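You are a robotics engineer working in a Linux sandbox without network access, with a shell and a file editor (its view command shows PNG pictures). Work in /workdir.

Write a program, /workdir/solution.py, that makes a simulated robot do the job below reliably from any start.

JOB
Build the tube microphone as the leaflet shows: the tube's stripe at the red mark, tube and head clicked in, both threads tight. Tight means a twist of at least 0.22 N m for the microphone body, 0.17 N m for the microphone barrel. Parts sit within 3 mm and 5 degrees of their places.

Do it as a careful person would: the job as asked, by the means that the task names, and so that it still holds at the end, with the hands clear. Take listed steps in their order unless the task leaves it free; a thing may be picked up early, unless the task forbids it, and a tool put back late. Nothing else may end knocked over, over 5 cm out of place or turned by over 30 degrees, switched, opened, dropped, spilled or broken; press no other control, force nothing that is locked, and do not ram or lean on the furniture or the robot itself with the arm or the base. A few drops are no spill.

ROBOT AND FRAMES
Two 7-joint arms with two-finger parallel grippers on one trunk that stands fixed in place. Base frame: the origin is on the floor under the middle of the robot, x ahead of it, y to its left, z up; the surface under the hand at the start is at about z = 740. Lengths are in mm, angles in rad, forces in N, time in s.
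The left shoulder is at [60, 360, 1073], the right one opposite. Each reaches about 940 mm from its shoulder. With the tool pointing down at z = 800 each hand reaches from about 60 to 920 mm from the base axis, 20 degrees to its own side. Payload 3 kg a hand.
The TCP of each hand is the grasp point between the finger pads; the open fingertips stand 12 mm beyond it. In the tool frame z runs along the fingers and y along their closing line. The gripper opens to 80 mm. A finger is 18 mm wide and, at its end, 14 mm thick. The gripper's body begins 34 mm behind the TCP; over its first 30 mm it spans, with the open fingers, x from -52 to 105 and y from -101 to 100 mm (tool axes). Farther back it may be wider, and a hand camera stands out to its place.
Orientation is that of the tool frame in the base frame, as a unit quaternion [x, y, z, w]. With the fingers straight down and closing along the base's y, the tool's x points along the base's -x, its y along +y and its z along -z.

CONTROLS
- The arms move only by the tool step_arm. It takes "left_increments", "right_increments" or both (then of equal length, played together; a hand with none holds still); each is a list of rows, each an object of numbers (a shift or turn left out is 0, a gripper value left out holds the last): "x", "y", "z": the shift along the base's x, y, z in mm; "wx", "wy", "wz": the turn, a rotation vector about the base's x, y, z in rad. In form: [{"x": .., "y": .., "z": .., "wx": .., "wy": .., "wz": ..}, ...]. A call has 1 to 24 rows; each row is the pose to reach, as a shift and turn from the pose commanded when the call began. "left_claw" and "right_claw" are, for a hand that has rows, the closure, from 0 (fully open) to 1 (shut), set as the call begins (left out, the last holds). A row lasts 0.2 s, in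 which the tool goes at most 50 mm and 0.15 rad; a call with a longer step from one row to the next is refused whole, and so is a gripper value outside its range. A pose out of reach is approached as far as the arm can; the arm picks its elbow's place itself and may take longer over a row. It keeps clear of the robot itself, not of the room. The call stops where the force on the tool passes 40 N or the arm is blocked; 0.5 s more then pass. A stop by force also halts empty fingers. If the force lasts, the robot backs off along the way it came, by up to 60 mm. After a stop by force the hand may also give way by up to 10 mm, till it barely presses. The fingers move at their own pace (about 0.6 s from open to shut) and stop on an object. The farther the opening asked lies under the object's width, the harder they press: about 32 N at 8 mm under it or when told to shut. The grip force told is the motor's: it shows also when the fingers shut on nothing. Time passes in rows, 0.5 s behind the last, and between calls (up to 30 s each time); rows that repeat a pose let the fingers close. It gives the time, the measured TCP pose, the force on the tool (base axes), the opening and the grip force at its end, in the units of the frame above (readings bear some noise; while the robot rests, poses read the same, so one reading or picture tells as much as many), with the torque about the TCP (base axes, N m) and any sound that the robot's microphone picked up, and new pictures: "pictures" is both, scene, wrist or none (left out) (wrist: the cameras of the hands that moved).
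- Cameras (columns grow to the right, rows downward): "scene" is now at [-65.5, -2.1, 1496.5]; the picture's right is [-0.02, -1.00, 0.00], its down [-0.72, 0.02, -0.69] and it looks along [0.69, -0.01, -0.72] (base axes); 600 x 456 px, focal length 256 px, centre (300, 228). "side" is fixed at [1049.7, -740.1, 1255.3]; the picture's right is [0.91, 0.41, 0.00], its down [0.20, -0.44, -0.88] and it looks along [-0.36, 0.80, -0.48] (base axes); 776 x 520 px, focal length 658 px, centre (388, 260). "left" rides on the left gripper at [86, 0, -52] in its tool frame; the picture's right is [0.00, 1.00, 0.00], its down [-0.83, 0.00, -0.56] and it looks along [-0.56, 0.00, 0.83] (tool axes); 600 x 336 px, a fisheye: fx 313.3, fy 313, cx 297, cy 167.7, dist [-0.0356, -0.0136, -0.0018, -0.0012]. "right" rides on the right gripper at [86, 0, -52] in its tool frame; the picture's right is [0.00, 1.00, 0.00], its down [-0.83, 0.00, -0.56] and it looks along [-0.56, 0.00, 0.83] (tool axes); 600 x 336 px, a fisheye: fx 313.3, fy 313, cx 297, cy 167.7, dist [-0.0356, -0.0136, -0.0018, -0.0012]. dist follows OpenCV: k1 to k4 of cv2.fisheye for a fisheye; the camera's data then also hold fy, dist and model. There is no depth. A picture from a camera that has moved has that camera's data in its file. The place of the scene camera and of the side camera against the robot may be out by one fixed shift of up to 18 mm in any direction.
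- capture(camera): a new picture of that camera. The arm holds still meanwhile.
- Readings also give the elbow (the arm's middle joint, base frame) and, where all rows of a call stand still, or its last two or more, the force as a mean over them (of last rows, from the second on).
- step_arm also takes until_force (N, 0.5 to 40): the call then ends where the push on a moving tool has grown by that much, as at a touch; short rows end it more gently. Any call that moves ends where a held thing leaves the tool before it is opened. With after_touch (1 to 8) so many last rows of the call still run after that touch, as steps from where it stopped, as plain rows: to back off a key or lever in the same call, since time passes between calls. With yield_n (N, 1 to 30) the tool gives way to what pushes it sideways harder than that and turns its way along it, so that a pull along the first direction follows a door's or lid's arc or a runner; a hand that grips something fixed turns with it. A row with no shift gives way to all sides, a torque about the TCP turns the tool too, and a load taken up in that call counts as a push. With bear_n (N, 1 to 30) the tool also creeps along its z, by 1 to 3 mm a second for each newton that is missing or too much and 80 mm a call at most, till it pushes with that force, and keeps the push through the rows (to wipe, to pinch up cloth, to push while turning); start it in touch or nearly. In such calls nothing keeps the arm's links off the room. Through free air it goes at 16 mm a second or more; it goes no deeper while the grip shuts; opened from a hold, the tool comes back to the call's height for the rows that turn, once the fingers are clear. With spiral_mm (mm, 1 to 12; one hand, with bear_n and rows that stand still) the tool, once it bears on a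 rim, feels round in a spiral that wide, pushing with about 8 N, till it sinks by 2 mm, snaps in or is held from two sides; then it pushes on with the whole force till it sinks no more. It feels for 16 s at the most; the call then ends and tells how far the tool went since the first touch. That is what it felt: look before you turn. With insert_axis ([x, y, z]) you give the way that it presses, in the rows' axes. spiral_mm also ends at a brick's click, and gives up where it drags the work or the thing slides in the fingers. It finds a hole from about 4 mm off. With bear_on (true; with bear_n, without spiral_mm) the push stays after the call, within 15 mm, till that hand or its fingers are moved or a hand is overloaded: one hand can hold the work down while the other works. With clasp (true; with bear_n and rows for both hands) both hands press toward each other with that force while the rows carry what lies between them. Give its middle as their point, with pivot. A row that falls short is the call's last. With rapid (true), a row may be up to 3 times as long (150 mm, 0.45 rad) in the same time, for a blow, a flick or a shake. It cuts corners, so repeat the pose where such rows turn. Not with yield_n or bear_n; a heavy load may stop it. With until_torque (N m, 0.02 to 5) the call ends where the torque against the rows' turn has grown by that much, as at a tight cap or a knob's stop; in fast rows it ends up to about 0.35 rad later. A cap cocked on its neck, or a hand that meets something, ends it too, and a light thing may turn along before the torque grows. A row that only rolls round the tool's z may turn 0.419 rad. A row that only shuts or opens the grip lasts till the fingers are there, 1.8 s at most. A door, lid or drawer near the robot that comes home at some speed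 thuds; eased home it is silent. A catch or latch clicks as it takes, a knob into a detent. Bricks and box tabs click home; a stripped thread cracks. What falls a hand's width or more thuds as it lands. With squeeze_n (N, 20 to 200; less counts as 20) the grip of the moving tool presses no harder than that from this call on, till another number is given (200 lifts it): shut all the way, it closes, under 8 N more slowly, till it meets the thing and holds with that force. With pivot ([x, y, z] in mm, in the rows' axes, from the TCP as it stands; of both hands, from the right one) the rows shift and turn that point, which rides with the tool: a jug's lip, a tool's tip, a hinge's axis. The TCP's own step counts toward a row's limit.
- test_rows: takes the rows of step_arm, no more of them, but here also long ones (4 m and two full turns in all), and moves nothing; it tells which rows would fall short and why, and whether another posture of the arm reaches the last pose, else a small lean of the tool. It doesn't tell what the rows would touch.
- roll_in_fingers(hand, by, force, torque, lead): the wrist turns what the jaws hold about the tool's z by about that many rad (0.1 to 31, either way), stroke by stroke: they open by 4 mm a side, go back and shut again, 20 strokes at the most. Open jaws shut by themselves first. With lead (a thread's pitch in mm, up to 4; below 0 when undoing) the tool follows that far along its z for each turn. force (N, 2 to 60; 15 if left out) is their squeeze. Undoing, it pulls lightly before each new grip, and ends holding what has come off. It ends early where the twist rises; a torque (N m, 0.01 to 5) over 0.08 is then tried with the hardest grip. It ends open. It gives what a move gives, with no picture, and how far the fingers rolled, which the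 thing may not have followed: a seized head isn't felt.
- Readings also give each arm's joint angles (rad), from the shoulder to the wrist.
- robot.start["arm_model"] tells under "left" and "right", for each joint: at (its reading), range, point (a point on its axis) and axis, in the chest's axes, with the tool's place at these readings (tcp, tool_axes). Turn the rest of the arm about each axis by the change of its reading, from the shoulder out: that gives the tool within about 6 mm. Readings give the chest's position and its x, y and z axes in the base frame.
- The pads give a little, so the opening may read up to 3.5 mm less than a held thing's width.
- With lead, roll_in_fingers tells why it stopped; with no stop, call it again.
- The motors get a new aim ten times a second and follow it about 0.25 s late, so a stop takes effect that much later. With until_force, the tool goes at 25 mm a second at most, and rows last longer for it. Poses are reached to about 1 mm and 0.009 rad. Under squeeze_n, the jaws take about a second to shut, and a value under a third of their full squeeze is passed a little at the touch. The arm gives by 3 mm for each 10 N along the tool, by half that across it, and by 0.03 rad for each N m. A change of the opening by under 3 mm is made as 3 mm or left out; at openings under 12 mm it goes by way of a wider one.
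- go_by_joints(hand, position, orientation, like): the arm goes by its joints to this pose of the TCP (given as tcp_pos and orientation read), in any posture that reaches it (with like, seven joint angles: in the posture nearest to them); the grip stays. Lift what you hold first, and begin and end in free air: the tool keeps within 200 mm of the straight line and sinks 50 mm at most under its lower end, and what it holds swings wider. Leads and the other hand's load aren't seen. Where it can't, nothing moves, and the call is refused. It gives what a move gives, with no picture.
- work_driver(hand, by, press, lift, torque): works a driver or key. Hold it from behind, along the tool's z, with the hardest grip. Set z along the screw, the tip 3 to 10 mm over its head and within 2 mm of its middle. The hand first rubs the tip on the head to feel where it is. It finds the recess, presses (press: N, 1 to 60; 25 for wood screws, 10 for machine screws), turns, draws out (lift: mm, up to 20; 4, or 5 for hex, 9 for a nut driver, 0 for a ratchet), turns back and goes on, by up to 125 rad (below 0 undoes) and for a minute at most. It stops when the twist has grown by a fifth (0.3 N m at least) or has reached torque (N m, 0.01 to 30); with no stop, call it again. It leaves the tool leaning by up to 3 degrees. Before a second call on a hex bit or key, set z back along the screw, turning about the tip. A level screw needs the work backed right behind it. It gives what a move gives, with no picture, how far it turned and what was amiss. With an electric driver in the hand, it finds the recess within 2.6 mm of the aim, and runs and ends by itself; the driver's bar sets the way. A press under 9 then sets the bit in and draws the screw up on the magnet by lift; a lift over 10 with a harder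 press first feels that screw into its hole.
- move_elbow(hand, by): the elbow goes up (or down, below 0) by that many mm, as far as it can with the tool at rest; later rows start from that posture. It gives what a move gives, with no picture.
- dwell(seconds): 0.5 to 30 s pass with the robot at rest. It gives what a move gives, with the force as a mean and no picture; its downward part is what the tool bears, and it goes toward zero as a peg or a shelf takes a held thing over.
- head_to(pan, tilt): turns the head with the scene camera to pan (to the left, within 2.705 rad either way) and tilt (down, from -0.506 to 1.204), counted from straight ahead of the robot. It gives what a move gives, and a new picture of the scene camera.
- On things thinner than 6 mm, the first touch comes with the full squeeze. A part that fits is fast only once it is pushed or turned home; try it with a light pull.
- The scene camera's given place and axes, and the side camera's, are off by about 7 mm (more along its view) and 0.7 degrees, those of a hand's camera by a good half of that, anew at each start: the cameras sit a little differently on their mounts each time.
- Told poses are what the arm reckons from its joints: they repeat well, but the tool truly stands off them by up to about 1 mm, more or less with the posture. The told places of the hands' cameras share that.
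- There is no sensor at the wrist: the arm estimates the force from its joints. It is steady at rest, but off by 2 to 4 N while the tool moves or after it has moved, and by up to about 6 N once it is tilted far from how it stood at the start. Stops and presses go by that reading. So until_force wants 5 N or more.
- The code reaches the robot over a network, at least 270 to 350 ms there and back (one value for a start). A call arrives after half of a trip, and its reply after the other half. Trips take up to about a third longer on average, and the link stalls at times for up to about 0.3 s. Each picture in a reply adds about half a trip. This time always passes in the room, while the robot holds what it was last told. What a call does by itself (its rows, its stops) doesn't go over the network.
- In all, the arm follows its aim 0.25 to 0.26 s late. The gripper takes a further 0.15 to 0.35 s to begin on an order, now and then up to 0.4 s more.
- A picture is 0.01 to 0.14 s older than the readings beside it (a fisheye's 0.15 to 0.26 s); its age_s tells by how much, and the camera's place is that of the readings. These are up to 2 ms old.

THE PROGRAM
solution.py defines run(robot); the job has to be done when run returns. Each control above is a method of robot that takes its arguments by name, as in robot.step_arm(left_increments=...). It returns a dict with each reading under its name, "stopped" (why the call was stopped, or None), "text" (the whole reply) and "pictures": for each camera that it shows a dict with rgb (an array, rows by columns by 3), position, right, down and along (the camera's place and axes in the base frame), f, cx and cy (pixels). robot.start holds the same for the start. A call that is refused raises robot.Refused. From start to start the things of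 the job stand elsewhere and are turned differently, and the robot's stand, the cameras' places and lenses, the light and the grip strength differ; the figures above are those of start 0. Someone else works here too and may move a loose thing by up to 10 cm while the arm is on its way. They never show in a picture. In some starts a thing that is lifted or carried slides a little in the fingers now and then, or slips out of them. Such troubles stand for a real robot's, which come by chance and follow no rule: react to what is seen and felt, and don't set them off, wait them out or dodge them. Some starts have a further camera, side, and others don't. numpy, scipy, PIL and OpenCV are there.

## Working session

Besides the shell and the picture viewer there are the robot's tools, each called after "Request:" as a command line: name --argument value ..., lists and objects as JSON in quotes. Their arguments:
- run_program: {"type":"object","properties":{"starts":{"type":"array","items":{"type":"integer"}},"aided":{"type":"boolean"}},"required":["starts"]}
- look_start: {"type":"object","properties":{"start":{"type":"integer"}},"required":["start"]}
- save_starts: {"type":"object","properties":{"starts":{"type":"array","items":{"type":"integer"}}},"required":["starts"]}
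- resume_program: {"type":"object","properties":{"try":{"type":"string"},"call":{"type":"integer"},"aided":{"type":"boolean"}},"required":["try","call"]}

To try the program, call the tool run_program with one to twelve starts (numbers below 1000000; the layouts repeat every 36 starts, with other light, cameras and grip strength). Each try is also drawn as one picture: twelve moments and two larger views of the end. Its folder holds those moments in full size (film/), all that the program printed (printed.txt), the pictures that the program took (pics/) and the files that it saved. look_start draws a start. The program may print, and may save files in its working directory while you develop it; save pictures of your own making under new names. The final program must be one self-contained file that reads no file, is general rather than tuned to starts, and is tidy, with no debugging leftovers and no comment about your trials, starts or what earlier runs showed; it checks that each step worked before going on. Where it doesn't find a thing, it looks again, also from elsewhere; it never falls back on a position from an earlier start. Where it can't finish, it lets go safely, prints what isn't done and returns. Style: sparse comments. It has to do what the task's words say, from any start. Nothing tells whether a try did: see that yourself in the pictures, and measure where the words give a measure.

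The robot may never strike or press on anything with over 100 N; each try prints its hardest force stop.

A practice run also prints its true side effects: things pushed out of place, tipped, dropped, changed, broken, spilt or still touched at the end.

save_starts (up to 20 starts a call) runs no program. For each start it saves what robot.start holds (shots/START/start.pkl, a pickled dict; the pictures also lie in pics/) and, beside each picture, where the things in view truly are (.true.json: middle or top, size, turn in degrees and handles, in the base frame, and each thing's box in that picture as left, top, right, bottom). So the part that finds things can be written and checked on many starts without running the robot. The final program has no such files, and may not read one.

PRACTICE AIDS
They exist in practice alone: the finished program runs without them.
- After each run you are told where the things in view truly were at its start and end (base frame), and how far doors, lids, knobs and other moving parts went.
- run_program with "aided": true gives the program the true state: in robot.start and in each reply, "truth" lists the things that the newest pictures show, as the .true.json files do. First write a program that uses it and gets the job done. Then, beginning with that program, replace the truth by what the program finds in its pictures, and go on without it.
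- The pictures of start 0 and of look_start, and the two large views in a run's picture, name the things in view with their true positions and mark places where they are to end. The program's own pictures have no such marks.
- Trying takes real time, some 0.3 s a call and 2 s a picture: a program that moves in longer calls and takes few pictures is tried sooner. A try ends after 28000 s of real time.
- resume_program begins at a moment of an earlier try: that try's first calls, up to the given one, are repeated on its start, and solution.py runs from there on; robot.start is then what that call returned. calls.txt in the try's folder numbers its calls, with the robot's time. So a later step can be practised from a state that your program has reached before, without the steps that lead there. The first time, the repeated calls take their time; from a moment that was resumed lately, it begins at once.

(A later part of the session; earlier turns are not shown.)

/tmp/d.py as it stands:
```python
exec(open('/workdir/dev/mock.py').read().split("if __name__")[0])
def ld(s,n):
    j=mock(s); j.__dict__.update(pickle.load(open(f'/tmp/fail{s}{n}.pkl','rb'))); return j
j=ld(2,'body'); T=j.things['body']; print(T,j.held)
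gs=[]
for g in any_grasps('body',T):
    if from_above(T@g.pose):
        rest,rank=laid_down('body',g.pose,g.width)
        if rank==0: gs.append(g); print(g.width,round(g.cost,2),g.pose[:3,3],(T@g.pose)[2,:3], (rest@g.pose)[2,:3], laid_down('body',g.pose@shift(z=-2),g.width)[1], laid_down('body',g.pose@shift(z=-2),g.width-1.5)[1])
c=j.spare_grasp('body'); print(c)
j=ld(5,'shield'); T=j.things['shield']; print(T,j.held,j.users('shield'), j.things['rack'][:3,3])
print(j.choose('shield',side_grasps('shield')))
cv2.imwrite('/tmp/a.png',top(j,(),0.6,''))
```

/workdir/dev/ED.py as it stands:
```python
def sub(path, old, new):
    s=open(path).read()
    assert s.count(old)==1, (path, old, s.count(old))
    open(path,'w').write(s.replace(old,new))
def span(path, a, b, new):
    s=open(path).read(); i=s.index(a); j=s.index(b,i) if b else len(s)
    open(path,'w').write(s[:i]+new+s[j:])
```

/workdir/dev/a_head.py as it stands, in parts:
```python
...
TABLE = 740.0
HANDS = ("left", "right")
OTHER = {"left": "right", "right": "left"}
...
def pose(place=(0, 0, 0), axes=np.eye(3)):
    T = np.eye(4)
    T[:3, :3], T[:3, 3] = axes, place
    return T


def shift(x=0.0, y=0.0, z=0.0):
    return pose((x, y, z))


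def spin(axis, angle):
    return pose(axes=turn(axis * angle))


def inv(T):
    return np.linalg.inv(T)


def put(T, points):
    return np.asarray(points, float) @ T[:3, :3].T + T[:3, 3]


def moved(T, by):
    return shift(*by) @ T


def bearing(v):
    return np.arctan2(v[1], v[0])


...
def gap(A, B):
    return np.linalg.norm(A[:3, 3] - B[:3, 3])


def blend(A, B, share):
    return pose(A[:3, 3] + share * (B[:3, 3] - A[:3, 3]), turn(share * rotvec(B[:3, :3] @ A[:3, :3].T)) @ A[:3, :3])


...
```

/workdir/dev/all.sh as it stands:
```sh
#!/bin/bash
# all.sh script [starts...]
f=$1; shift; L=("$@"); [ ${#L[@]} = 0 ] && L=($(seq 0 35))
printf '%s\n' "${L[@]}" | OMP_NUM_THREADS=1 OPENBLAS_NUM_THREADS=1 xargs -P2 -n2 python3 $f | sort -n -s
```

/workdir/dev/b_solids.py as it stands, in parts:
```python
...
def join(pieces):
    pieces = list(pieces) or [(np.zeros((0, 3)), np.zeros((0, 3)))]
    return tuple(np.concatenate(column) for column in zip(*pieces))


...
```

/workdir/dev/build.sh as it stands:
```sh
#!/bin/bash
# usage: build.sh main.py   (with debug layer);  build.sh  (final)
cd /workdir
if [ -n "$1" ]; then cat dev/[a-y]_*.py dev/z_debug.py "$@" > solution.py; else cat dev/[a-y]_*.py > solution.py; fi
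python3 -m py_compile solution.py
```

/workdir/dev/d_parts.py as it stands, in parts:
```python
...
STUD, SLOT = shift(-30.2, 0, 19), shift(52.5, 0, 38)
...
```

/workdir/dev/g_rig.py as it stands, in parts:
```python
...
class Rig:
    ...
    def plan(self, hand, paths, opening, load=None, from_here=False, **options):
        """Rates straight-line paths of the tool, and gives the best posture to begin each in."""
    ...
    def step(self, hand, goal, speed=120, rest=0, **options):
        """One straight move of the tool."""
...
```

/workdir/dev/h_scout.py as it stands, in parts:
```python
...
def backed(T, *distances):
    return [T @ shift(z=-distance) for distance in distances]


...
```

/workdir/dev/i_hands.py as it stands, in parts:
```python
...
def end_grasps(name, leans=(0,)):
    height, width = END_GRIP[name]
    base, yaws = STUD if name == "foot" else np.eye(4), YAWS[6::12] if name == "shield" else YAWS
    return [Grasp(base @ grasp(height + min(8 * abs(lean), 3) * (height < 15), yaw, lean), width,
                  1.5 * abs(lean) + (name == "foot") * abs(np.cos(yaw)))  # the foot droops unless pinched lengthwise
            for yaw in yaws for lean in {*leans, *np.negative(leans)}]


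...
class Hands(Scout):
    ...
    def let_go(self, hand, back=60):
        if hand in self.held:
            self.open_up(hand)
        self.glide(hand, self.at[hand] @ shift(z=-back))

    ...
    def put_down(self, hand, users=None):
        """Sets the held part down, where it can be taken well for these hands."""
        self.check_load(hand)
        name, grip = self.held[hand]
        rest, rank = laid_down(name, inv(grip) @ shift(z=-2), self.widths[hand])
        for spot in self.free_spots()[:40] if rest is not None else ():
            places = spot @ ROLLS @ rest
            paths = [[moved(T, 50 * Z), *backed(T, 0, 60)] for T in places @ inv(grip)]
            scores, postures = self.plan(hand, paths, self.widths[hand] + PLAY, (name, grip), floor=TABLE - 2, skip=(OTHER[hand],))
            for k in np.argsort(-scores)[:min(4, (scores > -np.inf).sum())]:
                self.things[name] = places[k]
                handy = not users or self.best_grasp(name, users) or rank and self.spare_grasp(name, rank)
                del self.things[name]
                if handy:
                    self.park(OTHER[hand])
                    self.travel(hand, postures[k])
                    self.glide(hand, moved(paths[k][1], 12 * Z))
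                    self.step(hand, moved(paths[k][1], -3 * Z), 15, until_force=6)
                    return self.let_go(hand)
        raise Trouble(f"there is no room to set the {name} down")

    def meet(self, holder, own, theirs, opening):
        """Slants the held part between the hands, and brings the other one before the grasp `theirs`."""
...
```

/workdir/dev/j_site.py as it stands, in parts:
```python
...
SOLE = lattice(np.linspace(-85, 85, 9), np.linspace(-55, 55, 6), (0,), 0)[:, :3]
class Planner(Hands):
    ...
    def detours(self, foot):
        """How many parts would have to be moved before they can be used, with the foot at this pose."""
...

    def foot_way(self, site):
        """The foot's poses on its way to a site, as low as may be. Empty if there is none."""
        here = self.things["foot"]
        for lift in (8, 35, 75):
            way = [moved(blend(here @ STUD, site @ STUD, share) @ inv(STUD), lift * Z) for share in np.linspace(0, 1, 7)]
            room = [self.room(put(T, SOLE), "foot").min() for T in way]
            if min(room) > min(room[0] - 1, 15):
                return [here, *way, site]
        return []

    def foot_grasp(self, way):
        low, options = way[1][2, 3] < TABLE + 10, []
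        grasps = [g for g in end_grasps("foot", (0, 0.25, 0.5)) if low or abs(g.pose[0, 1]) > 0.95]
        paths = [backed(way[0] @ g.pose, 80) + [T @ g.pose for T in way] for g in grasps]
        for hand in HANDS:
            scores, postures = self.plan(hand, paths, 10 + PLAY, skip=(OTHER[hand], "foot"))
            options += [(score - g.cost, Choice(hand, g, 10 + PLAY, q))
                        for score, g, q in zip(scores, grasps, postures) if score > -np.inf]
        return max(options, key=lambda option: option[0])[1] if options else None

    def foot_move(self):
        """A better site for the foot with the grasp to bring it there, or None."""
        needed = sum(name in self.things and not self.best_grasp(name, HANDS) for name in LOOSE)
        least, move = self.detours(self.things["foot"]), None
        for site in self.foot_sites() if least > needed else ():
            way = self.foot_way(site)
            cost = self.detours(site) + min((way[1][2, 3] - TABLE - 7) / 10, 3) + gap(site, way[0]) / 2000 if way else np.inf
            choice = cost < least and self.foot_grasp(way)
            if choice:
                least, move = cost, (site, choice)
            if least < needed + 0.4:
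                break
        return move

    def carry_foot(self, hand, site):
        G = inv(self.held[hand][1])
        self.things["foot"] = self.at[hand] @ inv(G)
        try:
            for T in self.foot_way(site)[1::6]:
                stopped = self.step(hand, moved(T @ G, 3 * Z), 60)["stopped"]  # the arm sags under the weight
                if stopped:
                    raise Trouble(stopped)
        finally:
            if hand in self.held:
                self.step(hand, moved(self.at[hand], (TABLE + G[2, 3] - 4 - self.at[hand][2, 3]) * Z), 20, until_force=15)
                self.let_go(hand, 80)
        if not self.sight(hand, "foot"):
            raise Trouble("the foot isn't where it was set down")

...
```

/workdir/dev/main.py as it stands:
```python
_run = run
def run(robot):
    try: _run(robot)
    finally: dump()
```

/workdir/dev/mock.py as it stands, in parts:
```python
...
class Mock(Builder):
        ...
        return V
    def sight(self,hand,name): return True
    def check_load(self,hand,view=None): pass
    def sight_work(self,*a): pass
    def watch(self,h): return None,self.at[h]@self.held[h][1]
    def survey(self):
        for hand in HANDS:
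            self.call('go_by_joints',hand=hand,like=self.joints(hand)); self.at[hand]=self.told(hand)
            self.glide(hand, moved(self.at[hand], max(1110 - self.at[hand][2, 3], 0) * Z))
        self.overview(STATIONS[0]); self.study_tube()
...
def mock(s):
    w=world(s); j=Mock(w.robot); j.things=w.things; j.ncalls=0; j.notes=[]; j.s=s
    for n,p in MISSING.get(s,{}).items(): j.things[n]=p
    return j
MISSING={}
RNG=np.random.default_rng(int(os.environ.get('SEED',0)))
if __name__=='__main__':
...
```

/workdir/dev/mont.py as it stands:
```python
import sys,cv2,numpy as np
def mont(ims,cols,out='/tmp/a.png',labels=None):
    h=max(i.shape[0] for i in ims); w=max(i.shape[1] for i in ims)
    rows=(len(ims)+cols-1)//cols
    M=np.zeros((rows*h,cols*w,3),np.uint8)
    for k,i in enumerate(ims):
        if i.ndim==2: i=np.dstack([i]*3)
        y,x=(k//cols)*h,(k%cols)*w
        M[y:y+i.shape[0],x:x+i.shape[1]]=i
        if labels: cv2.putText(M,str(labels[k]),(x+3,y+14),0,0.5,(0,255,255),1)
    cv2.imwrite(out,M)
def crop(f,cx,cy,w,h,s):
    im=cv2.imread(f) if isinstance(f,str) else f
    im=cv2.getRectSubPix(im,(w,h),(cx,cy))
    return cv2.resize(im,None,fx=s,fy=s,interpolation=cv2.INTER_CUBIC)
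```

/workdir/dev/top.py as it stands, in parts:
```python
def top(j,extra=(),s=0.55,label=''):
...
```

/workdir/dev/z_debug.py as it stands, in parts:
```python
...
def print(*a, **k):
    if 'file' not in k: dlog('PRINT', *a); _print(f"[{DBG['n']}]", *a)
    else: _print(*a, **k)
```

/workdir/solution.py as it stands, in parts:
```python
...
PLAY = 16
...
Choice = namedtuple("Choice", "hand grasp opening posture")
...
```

```bash
cd /workdir/dev; sed -i "1s/.*/exec(open('\/workdir\/dev\/mock.py').read().rsplit('if __name__',1)[0])/" /tmp/d.py; python3 /tmp/d.py
```

```text
[[  -0.13    0.22    0.97  770.  ]
 [  -0.48    0.84   -0.26 -120.  ]
 [  -0.87   -0.5     0.    763.  ]
 [   0.      0.      0.      1.  ]] {}
52 0.75 [-2.2   0.   22.04] [-0.59  0.5  -0.63] [ 0.73  0.   -0.68] 0 0
52 0.62 [-2.43  0.   21.76] [-0.51  0.5  -0.7 ] [ 0.81  0.   -0.59] 0 0
52 0.88 [-1.86 -0.5  22.3 ] [-0.74  0.26 -0.62] [ 0.64  0.   -0.77] 0 0
52 0.75 [-2.12 -0.57 22.04] [-0.66  0.26 -0.71] [ 0.73  0.   -0.68] 0 0
52 0.62 [-2.35 -0.63 21.76] [-0.57  0.26 -0.78] [ 0.81  0.   -0.59] 0 0
52 0.88 [-1.67 -0.96 22.3 ] [-0.77  0.   -0.64] [ 0.64  0.   -0.77] 0 0
52 0.75 [-1.9  -1.1  22.04] [-0.68  0.   -0.73] [ 0.73  0.   -0.68] 0 0
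52 0.62 [-2.11 -1.22 21.76] [-0.59  0.   -0.81] [ 0.81  0.   -0.59] 0 0
52 0.88 [-1.36 -1.36 22.3 ] [-0.74 -0.26 -0.62] [ 0.64  0.   -0.77] 0 0
52 0.75 [-1.55 -1.55 22.04] [-0.66 -0.26 -0.71] [ 0.73  0.   -0.68] 0 0
52 0.62 [-1.72 -1.72 21.76] [-0.57 -0.26 -0.78] [ 0.81  0.   -0.59] 0 0
52 0.75 [-1.1  -1.9  22.04] [-0.59 -0.5  -0.63] [ 0.73  0.   -0.68] 0 0
52 0.62 [-1.22 -2.11 21.76] [-0.51 -0.5  -0.7 ] [ 0.81  0.   -0.59] 0 0
40 0.88 [-1.86 -0.5  44.3 ] [ 0.74 -0.26 -0.62] [-0.64  0.   -0.77] 0 0
40 0.88 [-1.67 -0.96 44.3 ] [ 0.77 -0.   -0.64] [-0.64  0.   -0.77] 0 0
40 0.88 [-1.36 -1.36 44.3 ] [ 0.74  0.26 -0.62] [-0.64  0.   -0.77] 0 0
40 0.75 [-2.2   0.   44.04] [-0.59  0.5  -0.63] [ 0.73  0.   -0.68] 0 0
40 0.62 [-2.43  0.   43.76] [-0.51  0.5  -0.7 ] [ 0.81  0.   -0.59] 0 0
40 0.5 [-2.63  0.   43.44] [-0.42  0.5  -0.76] [ 0.88  0.   -0.48] 0 0
40 0.38 [-2.79  0.   43.1 ] [-0.32  0.5  -0.81] [ 0.93  0.   -0.37] 0 0
40 0.25 [-2.91  0.   42.74] [-0.21  0.5  -0.84] [ 0.97  0.   -0.25] 0 0
40 0.88 [-1.86 -0.5  44.3 ] [-0.74  0.26 -0.62] [ 0.64  0.   -0.77] 0 0
40 0.75 [-2.12 -0.57 44.04] [-0.66  0.26 -0.71] [ 0.73  0.   -0.68] 0 0
40 0.62 [-2.35 -0.63 43.76] [-0.57  0.26 -0.78] [ 0.81  0.   -0.59] 0 0
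40 0.5 [-2.54 -0.68 43.44] [-0.46  0.26 -0.85] [ 0.88  0.   -0.48] 0 0
40 0.38 [-2.7  -0.72 43.1 ] [-0.35  0.26 -0.9 ] [ 0.93  0.   -0.37] 0 0
40 0.25 [-2.81 -0.75 42.74] [-0.24  0.26 -0.94] [ 0.97  0.   -0.25] 0 0
40 0.88 [-1.67 -0.96 44.3 ] [-0.77  0.   -0.64] [ 0.64  0.   -0.77] 0 0
40 0.75 [-1.9  -1.1  44.04] [-0.68  0.   -0.73] [ 0.73  0.   -0.68] 0 0
40 0.62 [-2.11 -1.22 43.76] [-0.59  0.   -0.81] [ 0.81  0.   -0.59] 0 0
40 0.5 [-2.28 -1.32 43.44] [-0.48  0.   -0.88] [ 0.88  0.   -0.48] 0 0
40 0.38 [-2.42 -1.4  43.1 ] [-0.37  0.   -0.93] [ 0.93  0.   -0.37] 0 0
40 0.25 [-2.52 -1.45 42.74] [-0.25  0.   -0.97] [ 0.97  0.   -0.25] 0 0
40 0.88 [-1.36 -1.36 44.3 ] [-0.74 -0.26 -0.62] [ 0.64  0.   -0.77] 0 0
40 0.75 [-1.55 -1.55 44.04] [-0.66 -0.26 -0.71] [ 0.73  0.   -0.68] 0 0
40 0.62 [-1.72 -1.72 43.76] [-0.57 -0.26 -0.78] [ 0.81  0.   -0.59] 0 0
40 0.5 [-1.86 -1.86 43.44] [-0.46 -0.26 -0.85] [ 0.88  0.   -0.48] 0 0
40 0.38 [-1.97 -1.97 43.1 ] [-0.35 -0.26 -0.9 ] [ 0.93  0.   -0.37] 0 0
40 0.25 [-2.06 -2.06 42.74] [-0.24 -0.26 -0.94] [ 0.97  0.   -0.25] 0 0
40 0.75 [-1.1  -1.9  44.04] [-0.59 -0.5  -0.63] [ 0.73  0.   -0.68] 0 0
40 0.62 [-1.22 -2.11 43.76] [-0.51 -0.5  -0.7 ] [ 0.81  0.   -0.59] 0 0
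40 0.5 [-1.32 -2.28 43.44] [-0.42 -0.5  -0.76] [ 0.88  0.   -0.48] 0 0
40 0.38 [-1.4  -2.42 43.1 ] [-0.32 -0.5  -0.81] [ 0.93  0.   -0.37] 0 0
40 0.25 [-1.45 -2.52 42.74] [-0.21 -0.5  -0.84] [ 0.97  0.   -0.25] 0 0
Choice(hand='right', grasp=Grasp(pose=array([[ 0.  ,  0.5 ,  0.87, -2.6 ],
       [ 0.  , -0.87,  0.5 , -1.5 ],
       [ 1.  ,  0.  , -0.  ,  8.  ],
       [ 0.  ,  0.  ,  0.  ,  1.  ]]), width=52, cost=np.float64(4.0)), opening=68, posture=array([ 0.32,  0.93, -0.  ,  1.23, -0.  ,  0.99, -2.56]))
[[  -0.01    0.69    0.72  611.93]
 [   0.01    0.72   -0.69 -349.28]
 [  -1.      0.     -0.02  748.97]
 [   0.      0.      0.      1.  ]] {} ['left', 'right'] [ 710. -320.  740.]
None
```

```bash
cd /workdir/dev; python3 - <<'EOF'
from ED import *
sub('i_hands.py','''                    return self.let_go(hand)
''','''                    self.let_go(hand)
                    self.things[name] = places[k]
                    return
''')
sub('mock.py',"RNG=np.random.default_rng(int(os.environ.get('SEED',0)))","RNG=np.random.default_rng([int(os.environ.get('SEED',0)),int(sys.argv[1]) if len(sys.argv)>1 else 0])")
EOF
time ./all.sh mock.py
```

```text
 0 20 273 foot | fetch head
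 1 16 257 foot
 2 13 241 
 3 42 270 foot | foot | foot
 4 23 271 foot
 5 14 252 fetch head
 6 14 233 
 7 13 227 
 8 13 231 
 9 16 252 foot
10 13 246 
11 14 234 
12 17 272 fetch head
13 14 230 
14 12 235 
15 71 395 foot | foot | foot | foot | fetch washer | fetch body | fetch tube | fetch head
16 41 380 foot | foot | foot | foot | fetch washer | fetch ring | fetch head
17 13 251 
18 17 246 foot
19 19 267 foot | fetch barrel
20 26 265 foot
21 16 205 foot | !!tube: no hand can take the tube
22 14 212 !!tube: no hand can take the tube | fetch head
23 13 249 
24 37 290 foot | foot | foot | foot | !!ring: no hand can take the ring | fetch barrel
25 14 258 fetch head
26 27 272 fetch barrel | fetch head
27 15 236 
28 12 230 
29 17 257 foot
30 19 302 foot | fetch tube | fetch head
31 17 253 foot
32 20 319 foot | fetch body | fetch tube | fetch head
33 13 234 
34 14 245 fetch tube
35 23 280 foot | foot | foot
real	6m10.734s
user	11m46.808s
sys	0m5.343s
```

```bash
cd /workdir/dev; cat top.py; cat > /tmp/d.py <<'EOF'
exec(open('/workdir/dev/mock.py').read().rsplit('if __name__',1)[0])
ims=[]
for s in (3,15,16,24,35,21,22,26):
    j=mock(s); ims.append(top(j,(),0.4,str(s)))
mont(ims,4)
EOF
python3 /tmp/d.py
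```

```text
def top(j,extra=(),s=0.55,label=''):
    W,H=int(1300*s),int(800*s); im=np.full((H,W,3),255,np.uint8)
    xs=1050-np.arange(H)/s; ys=650-np.arange(W)/s
    px=lambda p:(int((650-p[1])*s),int((1050-p[0])*s))
    for h in HANDS: cv2.circle(im,px(j.arms[h].shoulder),int(745*s),(200,200,255),1)
    cols=dict(foot=(60,60,60),washer=(0,0,0),body=(0,160,200),tube=(200,0,200),ring=(0,0,255),barrel=(160,160,120),head=(255,100,0),shield=(0,120,0),rack=(80,150,220),leaflet=(210,210,210))
    for n,T in sorted(j.things.items(),key=lambda k:k[0] not in('leaflet','rack','foot')):
        for so in SHAPES[n].solids:
            so=so.solid if isinstance(so,Plain) and np.allclose(so.T,np.eye(4)) else so
            if isinstance(so,Plain): so=Placed(so.T,so.solid)
            p=put(T,so.outline(put(inv(T),T[:3,3]+(1,1,3000)),4)[0])
            if len(p)>2: cv2.fillConvexPoly(im,cv2.convexHull(np.array([px(q) for q in p])),cols[n] if not(n=='foot' and getattr(so,'colour','')=='steel') else (255,255,255))
    for T in extra: cv2.polylines(im,[np.array([px(q) for q in put(T,rectangle((-85,85),(-55,55),0))])],True,(0,180,0),1); cv2.circle(im,px(put(T@STUD,(0,0,0))),3,(0,180,0),-1)
    cv2.putText(im,label,(5,25),0,0.8,(0,0,0),2)
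    return im
```

View /tmp/a.png

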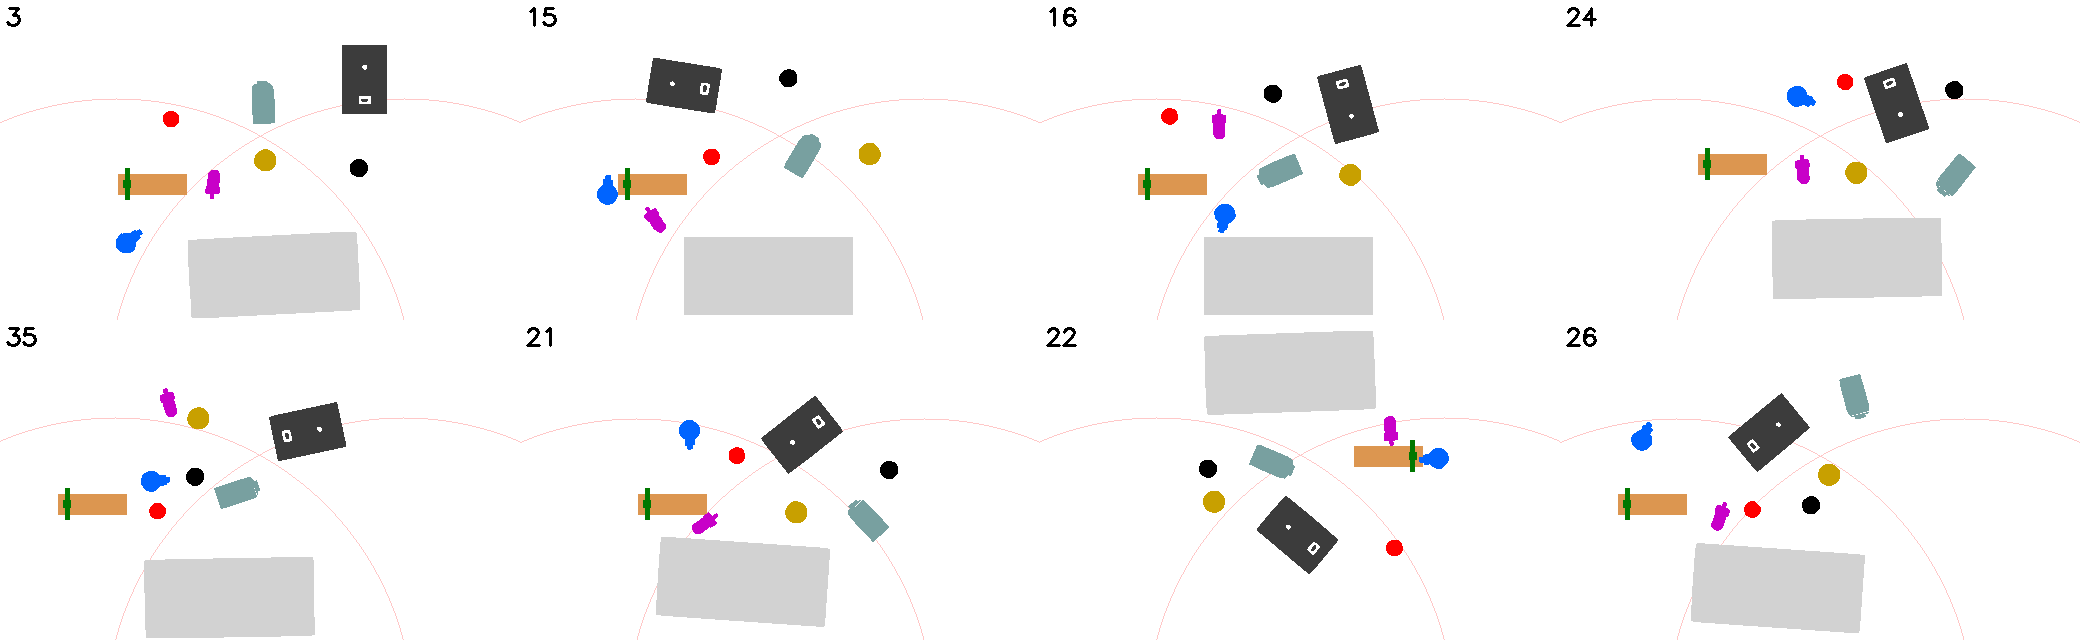

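```bash
cd /workdir/dev; for s in 108 109 111 112; do echo == $s; d=../runs/020_start$s; a=$(grep -m1 "CHECKPOINT foot" $d/log.txt | sed 's/].*//; s/\[//'); awk -F'[][]' -v a=$a '$2>=a && $2<=a+32' $d/log.txt | grep -v "go_by_joints\|choose\|capture" | sed -E 's/\[0\. 0\. 0\. 0\. 0\. 0\.\] //; s/ +/ /g' | cut -c1-210 | sed -n '1,26p'; done
```

```text
== 108
[32] spot tube True [647.43 146.72 757.6 ] hd 68 tilt 96
[32] CHECKPOINT foot
[32] foot_move [773.78 29.22 740. ] hd -165 tilt 0 -> [680. -20. 740.] hd -150 tilt 0 left 0.38
[33] t93 step_arm left {'left_claw': 0.68} -> [652.7 161.1 866.5] F [-0.9 0.2 -0.8] M [ 0.03 -0.12 0.05] w 26.0 0.0 
[35] spot foot True [772.91 27.38 740. ] hd -165 tilt 0
[36] t99 step_arm left [-0.58 -3.66 0.41 -0. -0. 0. ] {} -> [797.1 53.1 853.6] F [-0.9 0.7 -0.4] M [ 0.01 -0.14 0.02] w 26.0 0.0 
[37] t100 step_arm left [ 2.62 -9.54 -38.76 0. 0. 0. ] {} -> [799.7 42.5 815.3] F [-1.6 0.4 -0.4] M [-0.03 -0.17 0.1 ] w 26.0 0.0 
[38] best foot q 0.32 [774.94 26.36 740. ] hd 15 tilt 0
[38] spot foot True [774.94 26.36 740. ] hd 15 tilt 0
[38] foot_move [774.94 26.36 740. ] hd 15 tilt 0 -> [700. 20. 740.] hd 60 tilt 0 left 0.00
[40] best foot q 0.36 [773.69 29.1 740. ] hd 15 tilt 0
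[40] spot foot True [773.69 29.1 740. ] hd 15 tilt 0
[41] t114 step_arm left [-1.21 1.42 -0.11 0. -0. 0. ] {} -> [744.3 20.4 855.8] F [-0.1 0.7 -0.8] M [ 0.02 -0.03 0. ] w 26.0 0.0 
[42] t116 step_arm left [ -0. 0. -40. 0. 0. 0.] {} -> [744.4 20.1 816.3] F [-0.4 -0.2 -1.6] M [ 0.07 -0.08 -0.01] w 26.0 0.2 
[43] spot foot True [773.85 27.33 740. ] hd 16 tilt 0
[44] t118 step_arm left [ 0.57 -2.13 -0.05 -0. 0. 0. ] {} -> [745.1 17.9 816.3] F [-0.5 2. -2.9] M [-0.11 -0.05 -0.04] w 26.0 0.0 
[45] t119 step_arm left {} -> [745.1 18.1 816.2] F [-0.5 2.1 -2.8] M [-0.13 -0.07 -0.04] w 26.0 0.1 
[46] t120 step_arm left [ -0. 0. -15. 0. 0. 0.] {} -> [745.5 17.9 801.8] F [-1. 1.7 -1.9] M [-0.16 -0.13 0.03] w 26.0 0.0 
[47] t121 step_arm left [ -0. 0. -25. 0. 0. 0.] {'until_force': 12} -> [745.8 18.4 791.1] F [-1.6 0.3 0.4] M [ 0.07 -0.21 0.08] w 25.8 0.1 stopped in row 5 (left hand): the force on the tool changed by as much 
[48] t123 step_arm left [-0.83 -0.43 65.15 -0. 0. -0. ] {} -> [744.2 18.1 855.7] F [-0.7 1.3 -0.2] M [-0.07 -0.08 -0.05] w 26.0 0.0 
[48] PRINT Trouble with the foot: the fingers didn't get hold of the foot.
[49] t124 step_arm left [ 0. -0. 50. 0. 0. 0.] {} -> [744.7 18.1 905.8] F [ 0.4 0.6 -3.1] M [ 0.03 -0.03 -0.05] w 26.0 0.2 
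== 109
[29] best tube q 0.46 [694.69 158.42 757.78] hd -104 tilt 96
[29] spot tube True [694.69 158.42 757.78] hd -104 tilt 96
[29] CHECKPOINT foot
[29] foot_move [752.75 8.81 740. ] hd -158 tilt 0 -> [680. 0. 740.] hd 150 tilt 0 left 0.38
[30] t87 step_arm left {'left_claw': 0.68} -> [691.4 143.7 866.1] F [ 1.3 0.6 -0.3] M [-0.02 0.15 0.11] w 26.2 0.0 
[32] spot foot True [751.87 8. 740. ] hd -158 tilt 0
[33] t93 step_arm left [-0.44 -1.76 0.12 -0. -0. -0. ] {} -> [773.2 36.2 853.3] F [ 0.6 0.4 -0.9] M [-0.09 0.1 0.06] w 26.2 0.0 
[34] t94 step_arm left [ 3.66 -9.2 -38.76 0. 0. 0. ] {} -> [776.6 27.1 815.9] F [ 0.1 -0.3 0.9] M [-0.06 0.05 0.21] w 26.2 0.0 
[35] best foot q 0.19 [752.48 8.88 740. ] hd 22 tilt 0
[35] best foot q 0.14 [768.51 15.4 740. ] hd -158 tilt 0
[35] spot foot True [752.2 8.16 740. ] hd -158 tilt 0
[36] t102 step_arm left [ 0. 0.43 -0.48 0. 0. 0.01] {} -> [776.2 27.5 814.2] F [ 0.2 -0.3 1.1] M [0. 0.05 0.18] w 26.2 0.1 
[37] t104 step_arm left {} -> [776.2 27.5 814.3] F [ 0.2 -0.3 1.1] M [-0.01 0.04 0.18] w 26.2 0.0 
[38] t104 step_arm left [ 1.4 -3.44 -14.53 0. 0. 0. ] {} -> [777.8 24.5 800.6] F [0.3 0.5 0.8] M [-0.08 0.12 0.03] w 26.2 0.1 
[39] t106 step_arm left [ 2.34 -5.73 -24.22 0. 0. 0. ] {'until_force': 12} -> [780. 18.3 775.3] F [ 0.7 1. -0.3] M [-0.08 0.03 0.15] w 26.2 0.0 
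[40] t108 step_arm left {'left_claw': 1.0} -> [780.4 18.6 775.7] F [2.5 1.5 0. ] M [-0.14 -0.03 0.08] w 9.5 34.9 
[41] t110 step_arm left [ 0. 0. 8. 0. -0. -0.] {} -> [779.6 19.1 775.8] F [ 6.5 0.2 -12.4] M [-0.05 -0.04 0.24] w 9.5 35.2 
[42] t111 step_arm left [ 0.75 -0.73 8.86 0. -0. -0. ] {} -> [781.5 18.1 792.5] F [ 0.7 -0.9 -19.6] M [ 0.09 -0.52 0.1 ] w 9.9 35.1 
[43] t112 step_arm left [-1.15 0.27 -7.84 -0.01 0.01 0.01] {} -> [780.2 18.1 783. ] F [ 0.9 0.2 -20.6] M [ 0.12 -0.58 0.19] w 9.9 35.4 
[44] t114 step_arm left [-10.63 -5.69 -0. 0. -0. -0.15] {} -> [769.8 13.1 784.7] F [ 1.2 0. -21. ] M [ 0.43 -0.67 -0.05] w 9.9 35.2 
[45] t115 step_arm left [-11.31 -5.86 -0. 0. -0. -0.15] {} -> [758. 6.4 785.5] F [ 1.3 0.6 -21.7] M [ 0.19 -0.49 0.01] w 9.9 34.7 
[46] t116 step_arm left [-12. -5.91 -0. 0. -0. -0.15] {} -> [746.7 1.4 785.4] F [ 1.5 0.2 -20.5] M [-0.03 -0.67 0.11] w 9.9 35.6 
[47] t118 step_arm left [-12.69 -5.87 -0. 0. -0. -0.15] {} -> [733.2 -5.1 785.2] F [ 0.9 0.2 -20.2] M [-0.11 -0.64 0.02] w 9.9 35.5 
[48] t120 step_arm left [-13.36 -5.72 -0. 0. -0. -0.15] {} -> [720.5 -11.4 784.9] F [ 0.9 0.4 -20.3] M [-0.25 -0.53 0.09] w 9.9 34.9 
[49] t121 step_arm left [-14. -5.47 -0. 0. -0. -0.15] {} -> [705.3 -16.6 785.2] F [ 0.6 0.8 -20.8] M [-0.31 -0.64 0.07] w 9.9 35.3 
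[50] t122 step_arm left [ 0. 0. -10. 0. 0. 0.] {'until_force': 15} -> [706. -16.9 776.5] F [ 1.2 0.8 -18.5] M [-0.4 -0.64 0.18] w 9.9 35.6 
== 111
[26] spot tube True [574.24 100.27 757.55] hd 54 tilt 96
[26] CHECKPOINT foot
[26] foot_move [ 849.28 -261.76 740. ] hd -180 tilt 0 -> [ 620. -120. 740.] hd 0 tilt 0 right 1.24
[27] t91 step_arm right {'right_claw': 0.68} -> [582. 113.3 866.2] F [ 0.7 0. -1.9] M [ 0.12 -0.06 0.02] w 26.2 0.0 
[29] spot foot True [ 850.86 -261.91 740. ] hd 180 tilt 0
[30] t98 step_arm right [ 2.36 0.07 0.24 0. -0. 0. ] {} -> [ 864.4 -271.5 853.6] F [-0.7 2.1 -1.5] M [-0.12 -0.17 0.18] w 26.2 0.0 
[31] t99 step_arm right [ 8.58 4.94 -38.76 0. 0. 0. ] {} -> [ 872.9 -266.1 816.2] F [-1.2 1. -0.3] M [ 0.05 -0.4 0.1 ] w 26.2 0.0 
[32] best foot q 0.20 [ 850.77 -261.74 740. ] hd -0 tilt 0
[32] best foot q 0.18 [ 882.32 -254.8 740. ] hd -89 tilt 0
[32] spot foot True [ 850.98 -261.66 740. ] hd 180 tilt 0
[33] t107 step_arm right [ 0.03 0.1 0.17 0. 0. -0. ] {} -> [ 872.9 -266.6 814.7] F [-0.5 -0.3 -1.4] M [ 0.35 -0.13 -0.03] w 26.2 0.1 
[34] t108 step_arm right {} -> [ 872.9 -266.8 814.7] F [-0.5 -0.2 -1.3] M [ 0.34 -0.12 -0.02] w 26.2 0.0 
[35] t109 step_arm right [ 3.22 1.84 -14.53 0. 0. 0. ] {} -> [ 875.5 -264.2 800.6] F [-0.1 0.1 -2.4] M [ 0.04 -0.03 -0.1 ] w 26.2 0.1 
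[36] t111 step_arm right [ 5.37 3.07 -24.22 0. 0. 0. ] {'until_force': 12} -> [ 881.7 -261.9 776.5] F [-1.5 0.4 -0.4] M [ 0.16 -0.3 0.27] w 26.2 0.0 
[37] t113 step_arm right {'right_claw': 1.0} -> [ 881.4 -261.3 776.5] F [-2.2 2.6 1. ] M [ 0.02 -0.22 0.18] w 9.6 35.9 
[38] t114 step_arm right [ 0. 0. 35. 0. -0. 0.] {} -> [ 879.6 -262.4 808.9] F [ -2.3 -1.3 -19.1] M [ 0.11 -0.35 0.12] w 9.4 36.4 
[39] t116 step_arm right [ 1.92 1.3 3.71 -0. -0. -0. ] {} -> [ 883. -260.3 814.7] F [ -1.3 -1.5 -19.8] M [ 0.27 -0.33 0.23] w 9.6 35.5 
[40] t118 step_arm right [-42.58 8.65 -0. 0. 0. -0.52] {} -> [ 842.1 -252.4 817.6] F [ 3.5 -0.9 -14. ] M [0.26 0.06 0.24] w 9.4 35.8 
[41] t119 step_arm right [-3.16 -0.05 -4.99 -0.01 0.01 0. ] {} -> [ 839.2 -252. 813.9] F [ 5. -0.6 -13.5] M [ 0.33 -0.12 0.01] w 9.4 35.3 
[42] t121 step_arm right [-49.5 12.69 -0. 0. 0. -0.52] {} -> [ 789.4 -239. 811.3] F [ 3.2 -0.6 -15.6] M [ 0.09 -0.27 0.18] w 9.2 36.2 
[43] t123 step_arm right [-53.48 19.64 -0. 0. 0. -0.52] {} -> [ 748.1 -223.7 811.2] F [ 0.4 0.7 -0.1] M [ 0.07 0.02 -0.08] w 0.0 26.5 stopped in row 5 (right hand): the held thing left the tool; 
[43] PRINT Trouble with the foot: the foot has slipped out of the fingers.
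[44] t125 step_arm right [-7.37 9.94 48.44 0. 0. 0. ] {} -> [ 740.6 -214. 858.5] F [ 0. 0.8 -1.8] M [-0.04 -0.12 0.16] w 0.0 26.5 
== 112
[29] spot tube True [759.81 246.12 757.72] hd 75 tilt 96
[29] CHECKPOINT foot
[29] foot_move [816.57 111.18 740. ] hd -9 tilt 0 -> [740. 20. 740.] hd 90 tilt 0 left 0.00
[30] t91 step_arm left {'left_claw': 0.68} -> [763.7 260.1 866.1] F [-0.2 0.5 0.1] M [-0.03 0.04 0.16] w 26.1 0.1 
[32] spot foot True [816.35 110.38 740. ] hd -10 tilt 0
[33] t96 step_arm left [-0.88 -1.41 -0.53 0. -0. -0.01] {} -> [785.6 114.9 855.8] F [ 0. -1.4 1.7] M [ 0.11 -0.01 0.19] w 26.1 0.0 
[34] t97 step_arm left [ 0. 0. -40. 0. 0. 0.] {} -> [785.9 114.9 816.2] F [-0.2 -1.4 1.2] M [ 0.2 -0.05 0.21] w 26.1 0.1 
[35] best foot q 0.32 [816.48 109.77 740. ] hd -10 tilt 0
[35] spot foot True [816.92 109.72 740. ] hd -10 tilt 0
[36] t102 step_arm left [ 1.2 -0.28 -0.15 0. -0. -0.01] {} -> [787.4 114.7 815.3] F [ 0.4 -1.1 1.5] M [ 0.03 -0.03 0.05] w 26.1 0.0 
[37] t103 step_arm left {} -> [787.2 114.3 815. ] F [ 0.3 -0.8 1.5] M [0.07 0.06 0.03] w 26.1 0.0 
[38] t104 step_arm left [ 0. 0. -15. 0. 0. 0.] {} -> [786.7 114.6 800.1] F [-0.1 -0.5 -0.3] M [ 0.02 -0.06 0.13] w 26.1 0.1 
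[39] t106 step_arm left [ 0. 0. -25. 0. 0. 0.] {'until_force': 12} -> [787.1 114.5 775.8] F [-0.3 -0.7 1.4] M [0.07 0.06 0.16] w 26.1 0.2 
[40] t108 step_arm left {'left_claw': 1.0} -> [786.1 114.9 774.9] F [-2.6 -0.1 1.8] M [-0.06 0.15 0.04] w 9.6 31.3 
[41] t109 step_arm left [0. 0. 8. 0. 0. 0.] {} -> [785.7 115.2 774.9] F [ 3.7 -2.8 -11.5] M [-0.16 0.23 0.01] w 9.6 31.2 
[42] t110 step_arm left [ 1.4 -0.58 9.15 -0. 0. 0. ] {} -> [786.7 115. 790.8] F [ 5.5 -2.5 -22. ] M [0.28 0.48 0.22] w 10.9 31.2 
[43] t111 step_arm left [ 0.4 -0.38 -6.75 -0. -0.01 -0. ] {} -> [787.8 114.3 783.5] F [ -0.5 -0.7 -20.1] M [0.16 0.5 0.13] w 10.2 31.2 
[44] t114 step_arm left [-13.1 -23.66 -0. -0. 0. 0.29] {} -> [775.9 90.1 786.2] F [ -0.9 -0.3 -20.6] M [-0.1 0.51 0.08] w 10.2 31.3 
[45] t115 step_arm left [-10.59 -23.38 -0. -0. 0. 0.29] {} -> [765.4 67.1 785.5] F [ -0.9 1. -20.7] M [-0.39 0.42 0.11] w 10.6 31.5 
[46] t117 step_arm left [ -8.26 -22.38 -0. -0. 0. 0.29] {} -> [757.2 44.7 786. ] F [ 0. -1.1 -21.5] M [-0.3 0.61 0.09] w 10.6 30.8 
[47] t119 step_arm left [ -6.32 -20.76 -0. -0. 0. 0.29] {} -> [750.8 23.3 786.2] F [ 1.4 -0.4 -20. ] M [-0.51 0.35 0.1 ] w 10.6 31.0 
[48] t120 step_arm left [-1.96 1.15 -2.15 -0. 0.01 0. ] {} -> [748.7 24. 784.1] F [ 1.3 -0.1 -19.5] M [-0.51 0.37 0.13] w 10.6 31.1 
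[49] t122 step_arm left [ -4.93 -18.64 -0. -0. 0. 0.29] {} -> [744.4 5.4 783.8] F [ -1.4 0.2 -20.1] M [-0.61 0.03 0.12] w 10.2 30.8 
[50] t123 step_arm left [ -4.2 -16.22 -0. -0. 0. 0.29] {} -> [740.3 -10.4 786.4] F [ 0.6 2.3 -17.5] M [-0.29 0.09 0.09] w 9.2 31.0 
[51] t124 step_arm left [ 0. 0. -10. 0. 0. 0.] {'until_force': 15} -> [740. -10.8 786.8] F [ 0. 0.6 -17. ] M [-0.31 0.08 0.17] w 9.2 31.1 stopped in row 3 (left hand): the force on the tool changed by as much a
[52] t127 step_arm left {'left_claw': 0.68} -> [739. -10.3 784.5] F [ 0.2 -0.5 0.1] M [-0.01 0.05 0.13] w 25.4 0.0 
```

```bash
cd /workdir/dev; cat > /tmp/d.py <<'EOF'
exec(open('/workdir/dev/mock.py').read().rsplit('if __name__',1)[0])
for s in map(int,sys.argv[1:]):
    j=mock(s); j.survey(); F=j.things['foot']; sites=[]; out=[f'{j.detours(F):.1f}']
    for k in range(5):
        m=j.foot_move()
        if not m: break
        lift=j.foot_way(m[0])[1][2,3]-TABLE
        j.things['foot']=m[0]; sites.append(m[0]); out.append(f'{m[0][:2,3]} {np.degrees(bearing(m[0][:,0])):.0f} lift {lift:.0f} {m[1].hand} -> {j.detours(m[0]):.1f}')
    j.things['foot']=F
    print(s,' | '.join(out)); cv2.imwrite(f'/tmp/m{s}.png',top(j,sites,0.5,str(s)))
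EOF
./all.sh /tmp/d.py 3 15 16 24 35 21; python3 -c "
from mont import *
import cv2
mont([cv2.imread(f'/tmp/m{s}.png') for s in (3,15,16,24,35,21)],3)"
```

```text
3 13.0 | [ 800. -260.] 30 lift 8 right -> 10.0 | [ 640. -140.] 180 lift 8 right -> 1.0 | [ 620. -120.] 150 lift 8 right -> 0.0
15 12.3 | [800. 280.] -120 lift 8 left -> 4.0
16 10.0 | [740. -80.] 120 lift 8 right -> 3.0
21 11.0 | [700. -40.] 90 lift 8 right -> 1.0
24 10.0 | [720. -60.] 120 lift 35 right -> 2.0
35 10.4 | [ 600. -120.] 90 lift 8 right -> 0.0
```

View /tmp/a.png

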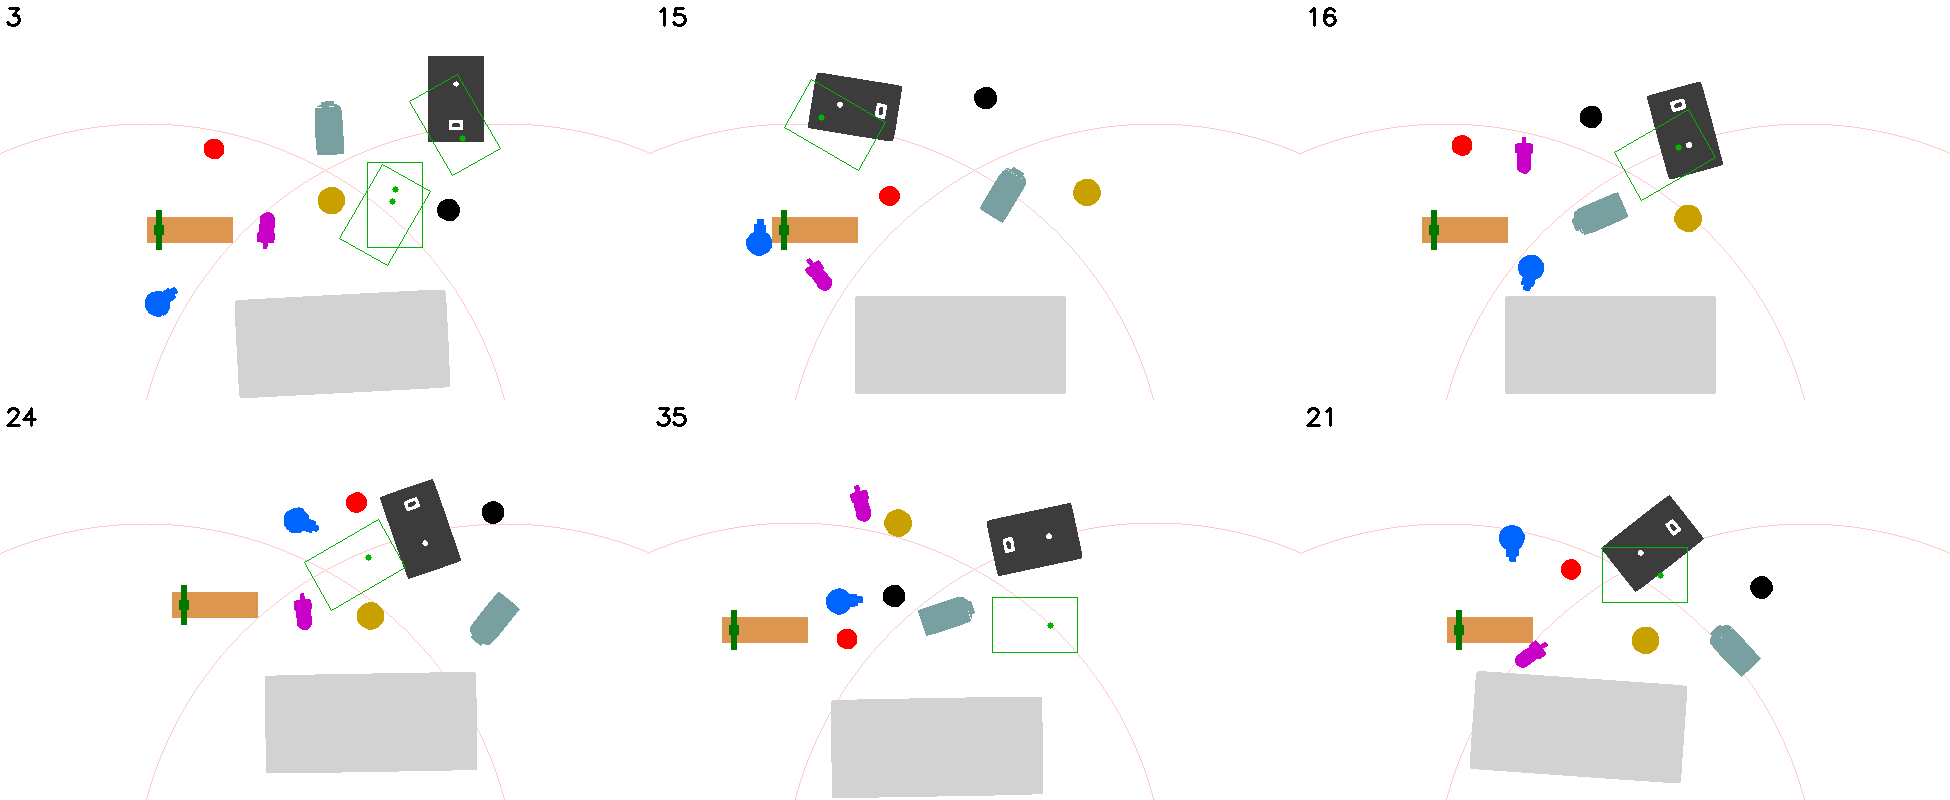

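```bash
cd /workdir/dev; python3 - <<'EOF'
from ED import *
span('j_site.py','    def foot_way(self','    def foot_move(self','''    def foot_way(self, site):
        """The foot's poses on a clear way to a site, in two legs. Empty if there is none.

        It is too heavy to be lifted over things by its stud.
        """
        start, end = self.things["foot"] @ STUD, site @ STUD
        for shifted, turned in ((0.5, 0.5), (0.5, 0), (0.5, 1), (1, 0), (0, 1)):
            via = pose(blend(start, end, shifted)[:3, 3], blend(start, end, turned)[:3, :3])
            way = [blend(A, B, share) @ inv(STUD) for A, B in ((start, via), (via, end)) for share in np.linspace(0, 1, 6)]
            room = [self.room(put(T, SOLE + 8 * Z), "foot").min() for T in way]
            if min(room) > min(room[0] - 1, 12):
                return way
        return []

    def foot_grasp(self, way):
        grasps, options = end_grasps("foot", (0, 0.25, 0.5)), []
        paths = [backed(way[0] @ g.pose, 80, 0) + [moved(T @ g.pose, 5 * Z) for T in way[1::2]] for g in grasps]
        for hand in HANDS:
            scores, postures = self.plan(hand, paths, 10 + PLAY, skip=(OTHER[hand], "foot"))
            options += [(score - g.cost, Choice(hand, g, 10 + PLAY, q))
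                        for score, g, q in zip(scores, grasps, postures) if score > -np.inf]
        return max(options, key=lambda option: option[0])[1] if options else None

''')
sub('j_site.py','self.detours(site) + min((way[1][2, 3] - TABLE - 7) / 10, 3) + gap(site, way[0]) / 2000','self.detours(site) + 0.1 + gap(site, way[0]) / 2000')
sub('j_site.py','''            for T in self.foot_way(site)[1::6]:
                stopped = self.step(hand, moved(T @ G, 3 * Z), 60)["stopped"]  # the arm sags under the weight
''','''            way = self.foot_way(site)
            for T in way[:1] + way[5::6]:
                stopped = self.step(hand, moved(T @ G, 12 * Z), 60)["stopped"]  # the arm sags by most of this
''')
sub('mock.py','    def sight(self,hand,name): return True','''    def sight(self,hand,name):
        T=self.things[name]
        if name=='foot': self.things[name]=shift(*T[:2,3],TABLE)@spin(Z,bearing(T[:,0]))
        return True''')
EOF
sed -i 's/lift=j.foot_way.*/lift=0/' /tmp/d.py; time ./all.sh /tmp/d.py 0 1 3 4 9 15 16 18 19 20 21 24 29 30 31 32 35
```

```text
0 13.0 | [660.   0.] 180 lift 0 left -> 1.0
1 12.9 | [680.   0.] 150 lift 0 left -> 0.0
3 13.0 | [ 800. -260.] 30 lift 0 right -> 10.0 | [ 640. -140.] 180 lift 0 right -> 1.0 | [ 620. -120.] 150 lift 0 right -> 0.0
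4 11.3 | [720.   0.] 60 lift 0 left -> 0.0
9 11.9 | [680.  20.] -90 lift 0 left -> 0.0
15 12.3 | [800. 280.] -120 lift 0 left -> 4.0
16 10.0 | [740. -80.] 120 lift 0 right -> 3.0
18 10.0 | [720. -40.] -60 lift 0 right -> 0.0
19 10.0 | [660. 100.] -30 lift 0 left -> 1.0
20 13.0 | [660. -80.] 60 lift 0 left -> 0.0
21 11.0 | [700. -40.] 90 lift 0 right -> 1.0
24 10.0
29 10.0 | [680. -60.] -90 lift 0 right -> 0.0
30 10.0 | [720.  40.] 60 lift 0 left -> 2.0
31 1.0 | [600.   0.] -90 lift 0 left -> 0.0
32 11.5 | [720.  20.] 60 lift 0 left -> 3.0
35 10.4 | [ 600. -120.] 90 lift 0 right -> 0.0
real	1m3.195s
user	2m0.422s
sys	0m1.837s
```

```bash
cd /workdir/dev; python3 - <<'EOF'
from ED import *
span('j_site.py','''        for shifted, turned in''','''        return []
''','''        bends = np.random.default_rng(0).normal(0, (60, 60, 0.7), (60, 3)) * np.linspace(0, 1, 60)[:, None] ** 0.5
        for x, y, angle in bends:
            via = moved(blend(start, end, 0.5) @ spin(Z, angle), (x, y, 0))
            way = [blend(A, B, share) @ inv(STUD) for A, B in ((start, via), (via, end)) for share in np.linspace(0, 1, 6)]
            room = self.room(np.array([put(T, SOLE + 8 * Z) for T in way]), "foot").min(1)
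            if room.min() > min(room[0] - 1, 12):
                return way
''')
EOF
time ./all.sh /tmp/d.py 0 1 3 4 9 15 16 18 19 20 21 24 29 30 31 32 35
```

```text
0 13.0 | [660.   0.] 180 lift 0 left -> 1.0
1 12.9 | [680.   0.] 150 lift 0 left -> 0.0
3 13.0 | [ 620. -120.] 180 lift 0 right -> 0.0
4 11.3 | [720.   0.] 60 lift 0 left -> 0.0
9 11.9 | [680.  20.] -90 lift 0 left -> 0.0
15 12.3 | [800. 280.] -120 lift 0 left -> 4.0 | [640.  60.] 180 lift 0 left -> 3.0
16 10.0 | [740. -80.] 120 lift 0 right -> 3.0
18 10.0 | [ 560. -140.] 0 lift 0 right -> 0.0
19 10.0 | [660. 100.] -30 lift 0 left -> 1.0
20 13.0 | [660. -80.] 60 lift 0 left -> 0.0
21 11.0 | [700. -40.] 90 lift 0 right -> 1.0
24 10.0 | [720. -60.] 120 lift 0 right -> 2.0
29 10.0 | [680. -60.] -90 lift 0 right -> 0.0
30 10.0 | [720.  40.] 60 lift 0 left -> 2.0
31 1.0 | [600.   0.] -90 lift 0 left -> 0.0
32 11.5 | [720.  20.] 60 lift 0 left -> 3.0
35 10.4 | [ 600. -120.] 90 lift 0 right -> 0.0
real	1m11.050s
user	2m17.702s
sys	0m1.727s
```

```bash
cd /workdir; dev/build.sh dev/main.py
```

```text
(no output)
```

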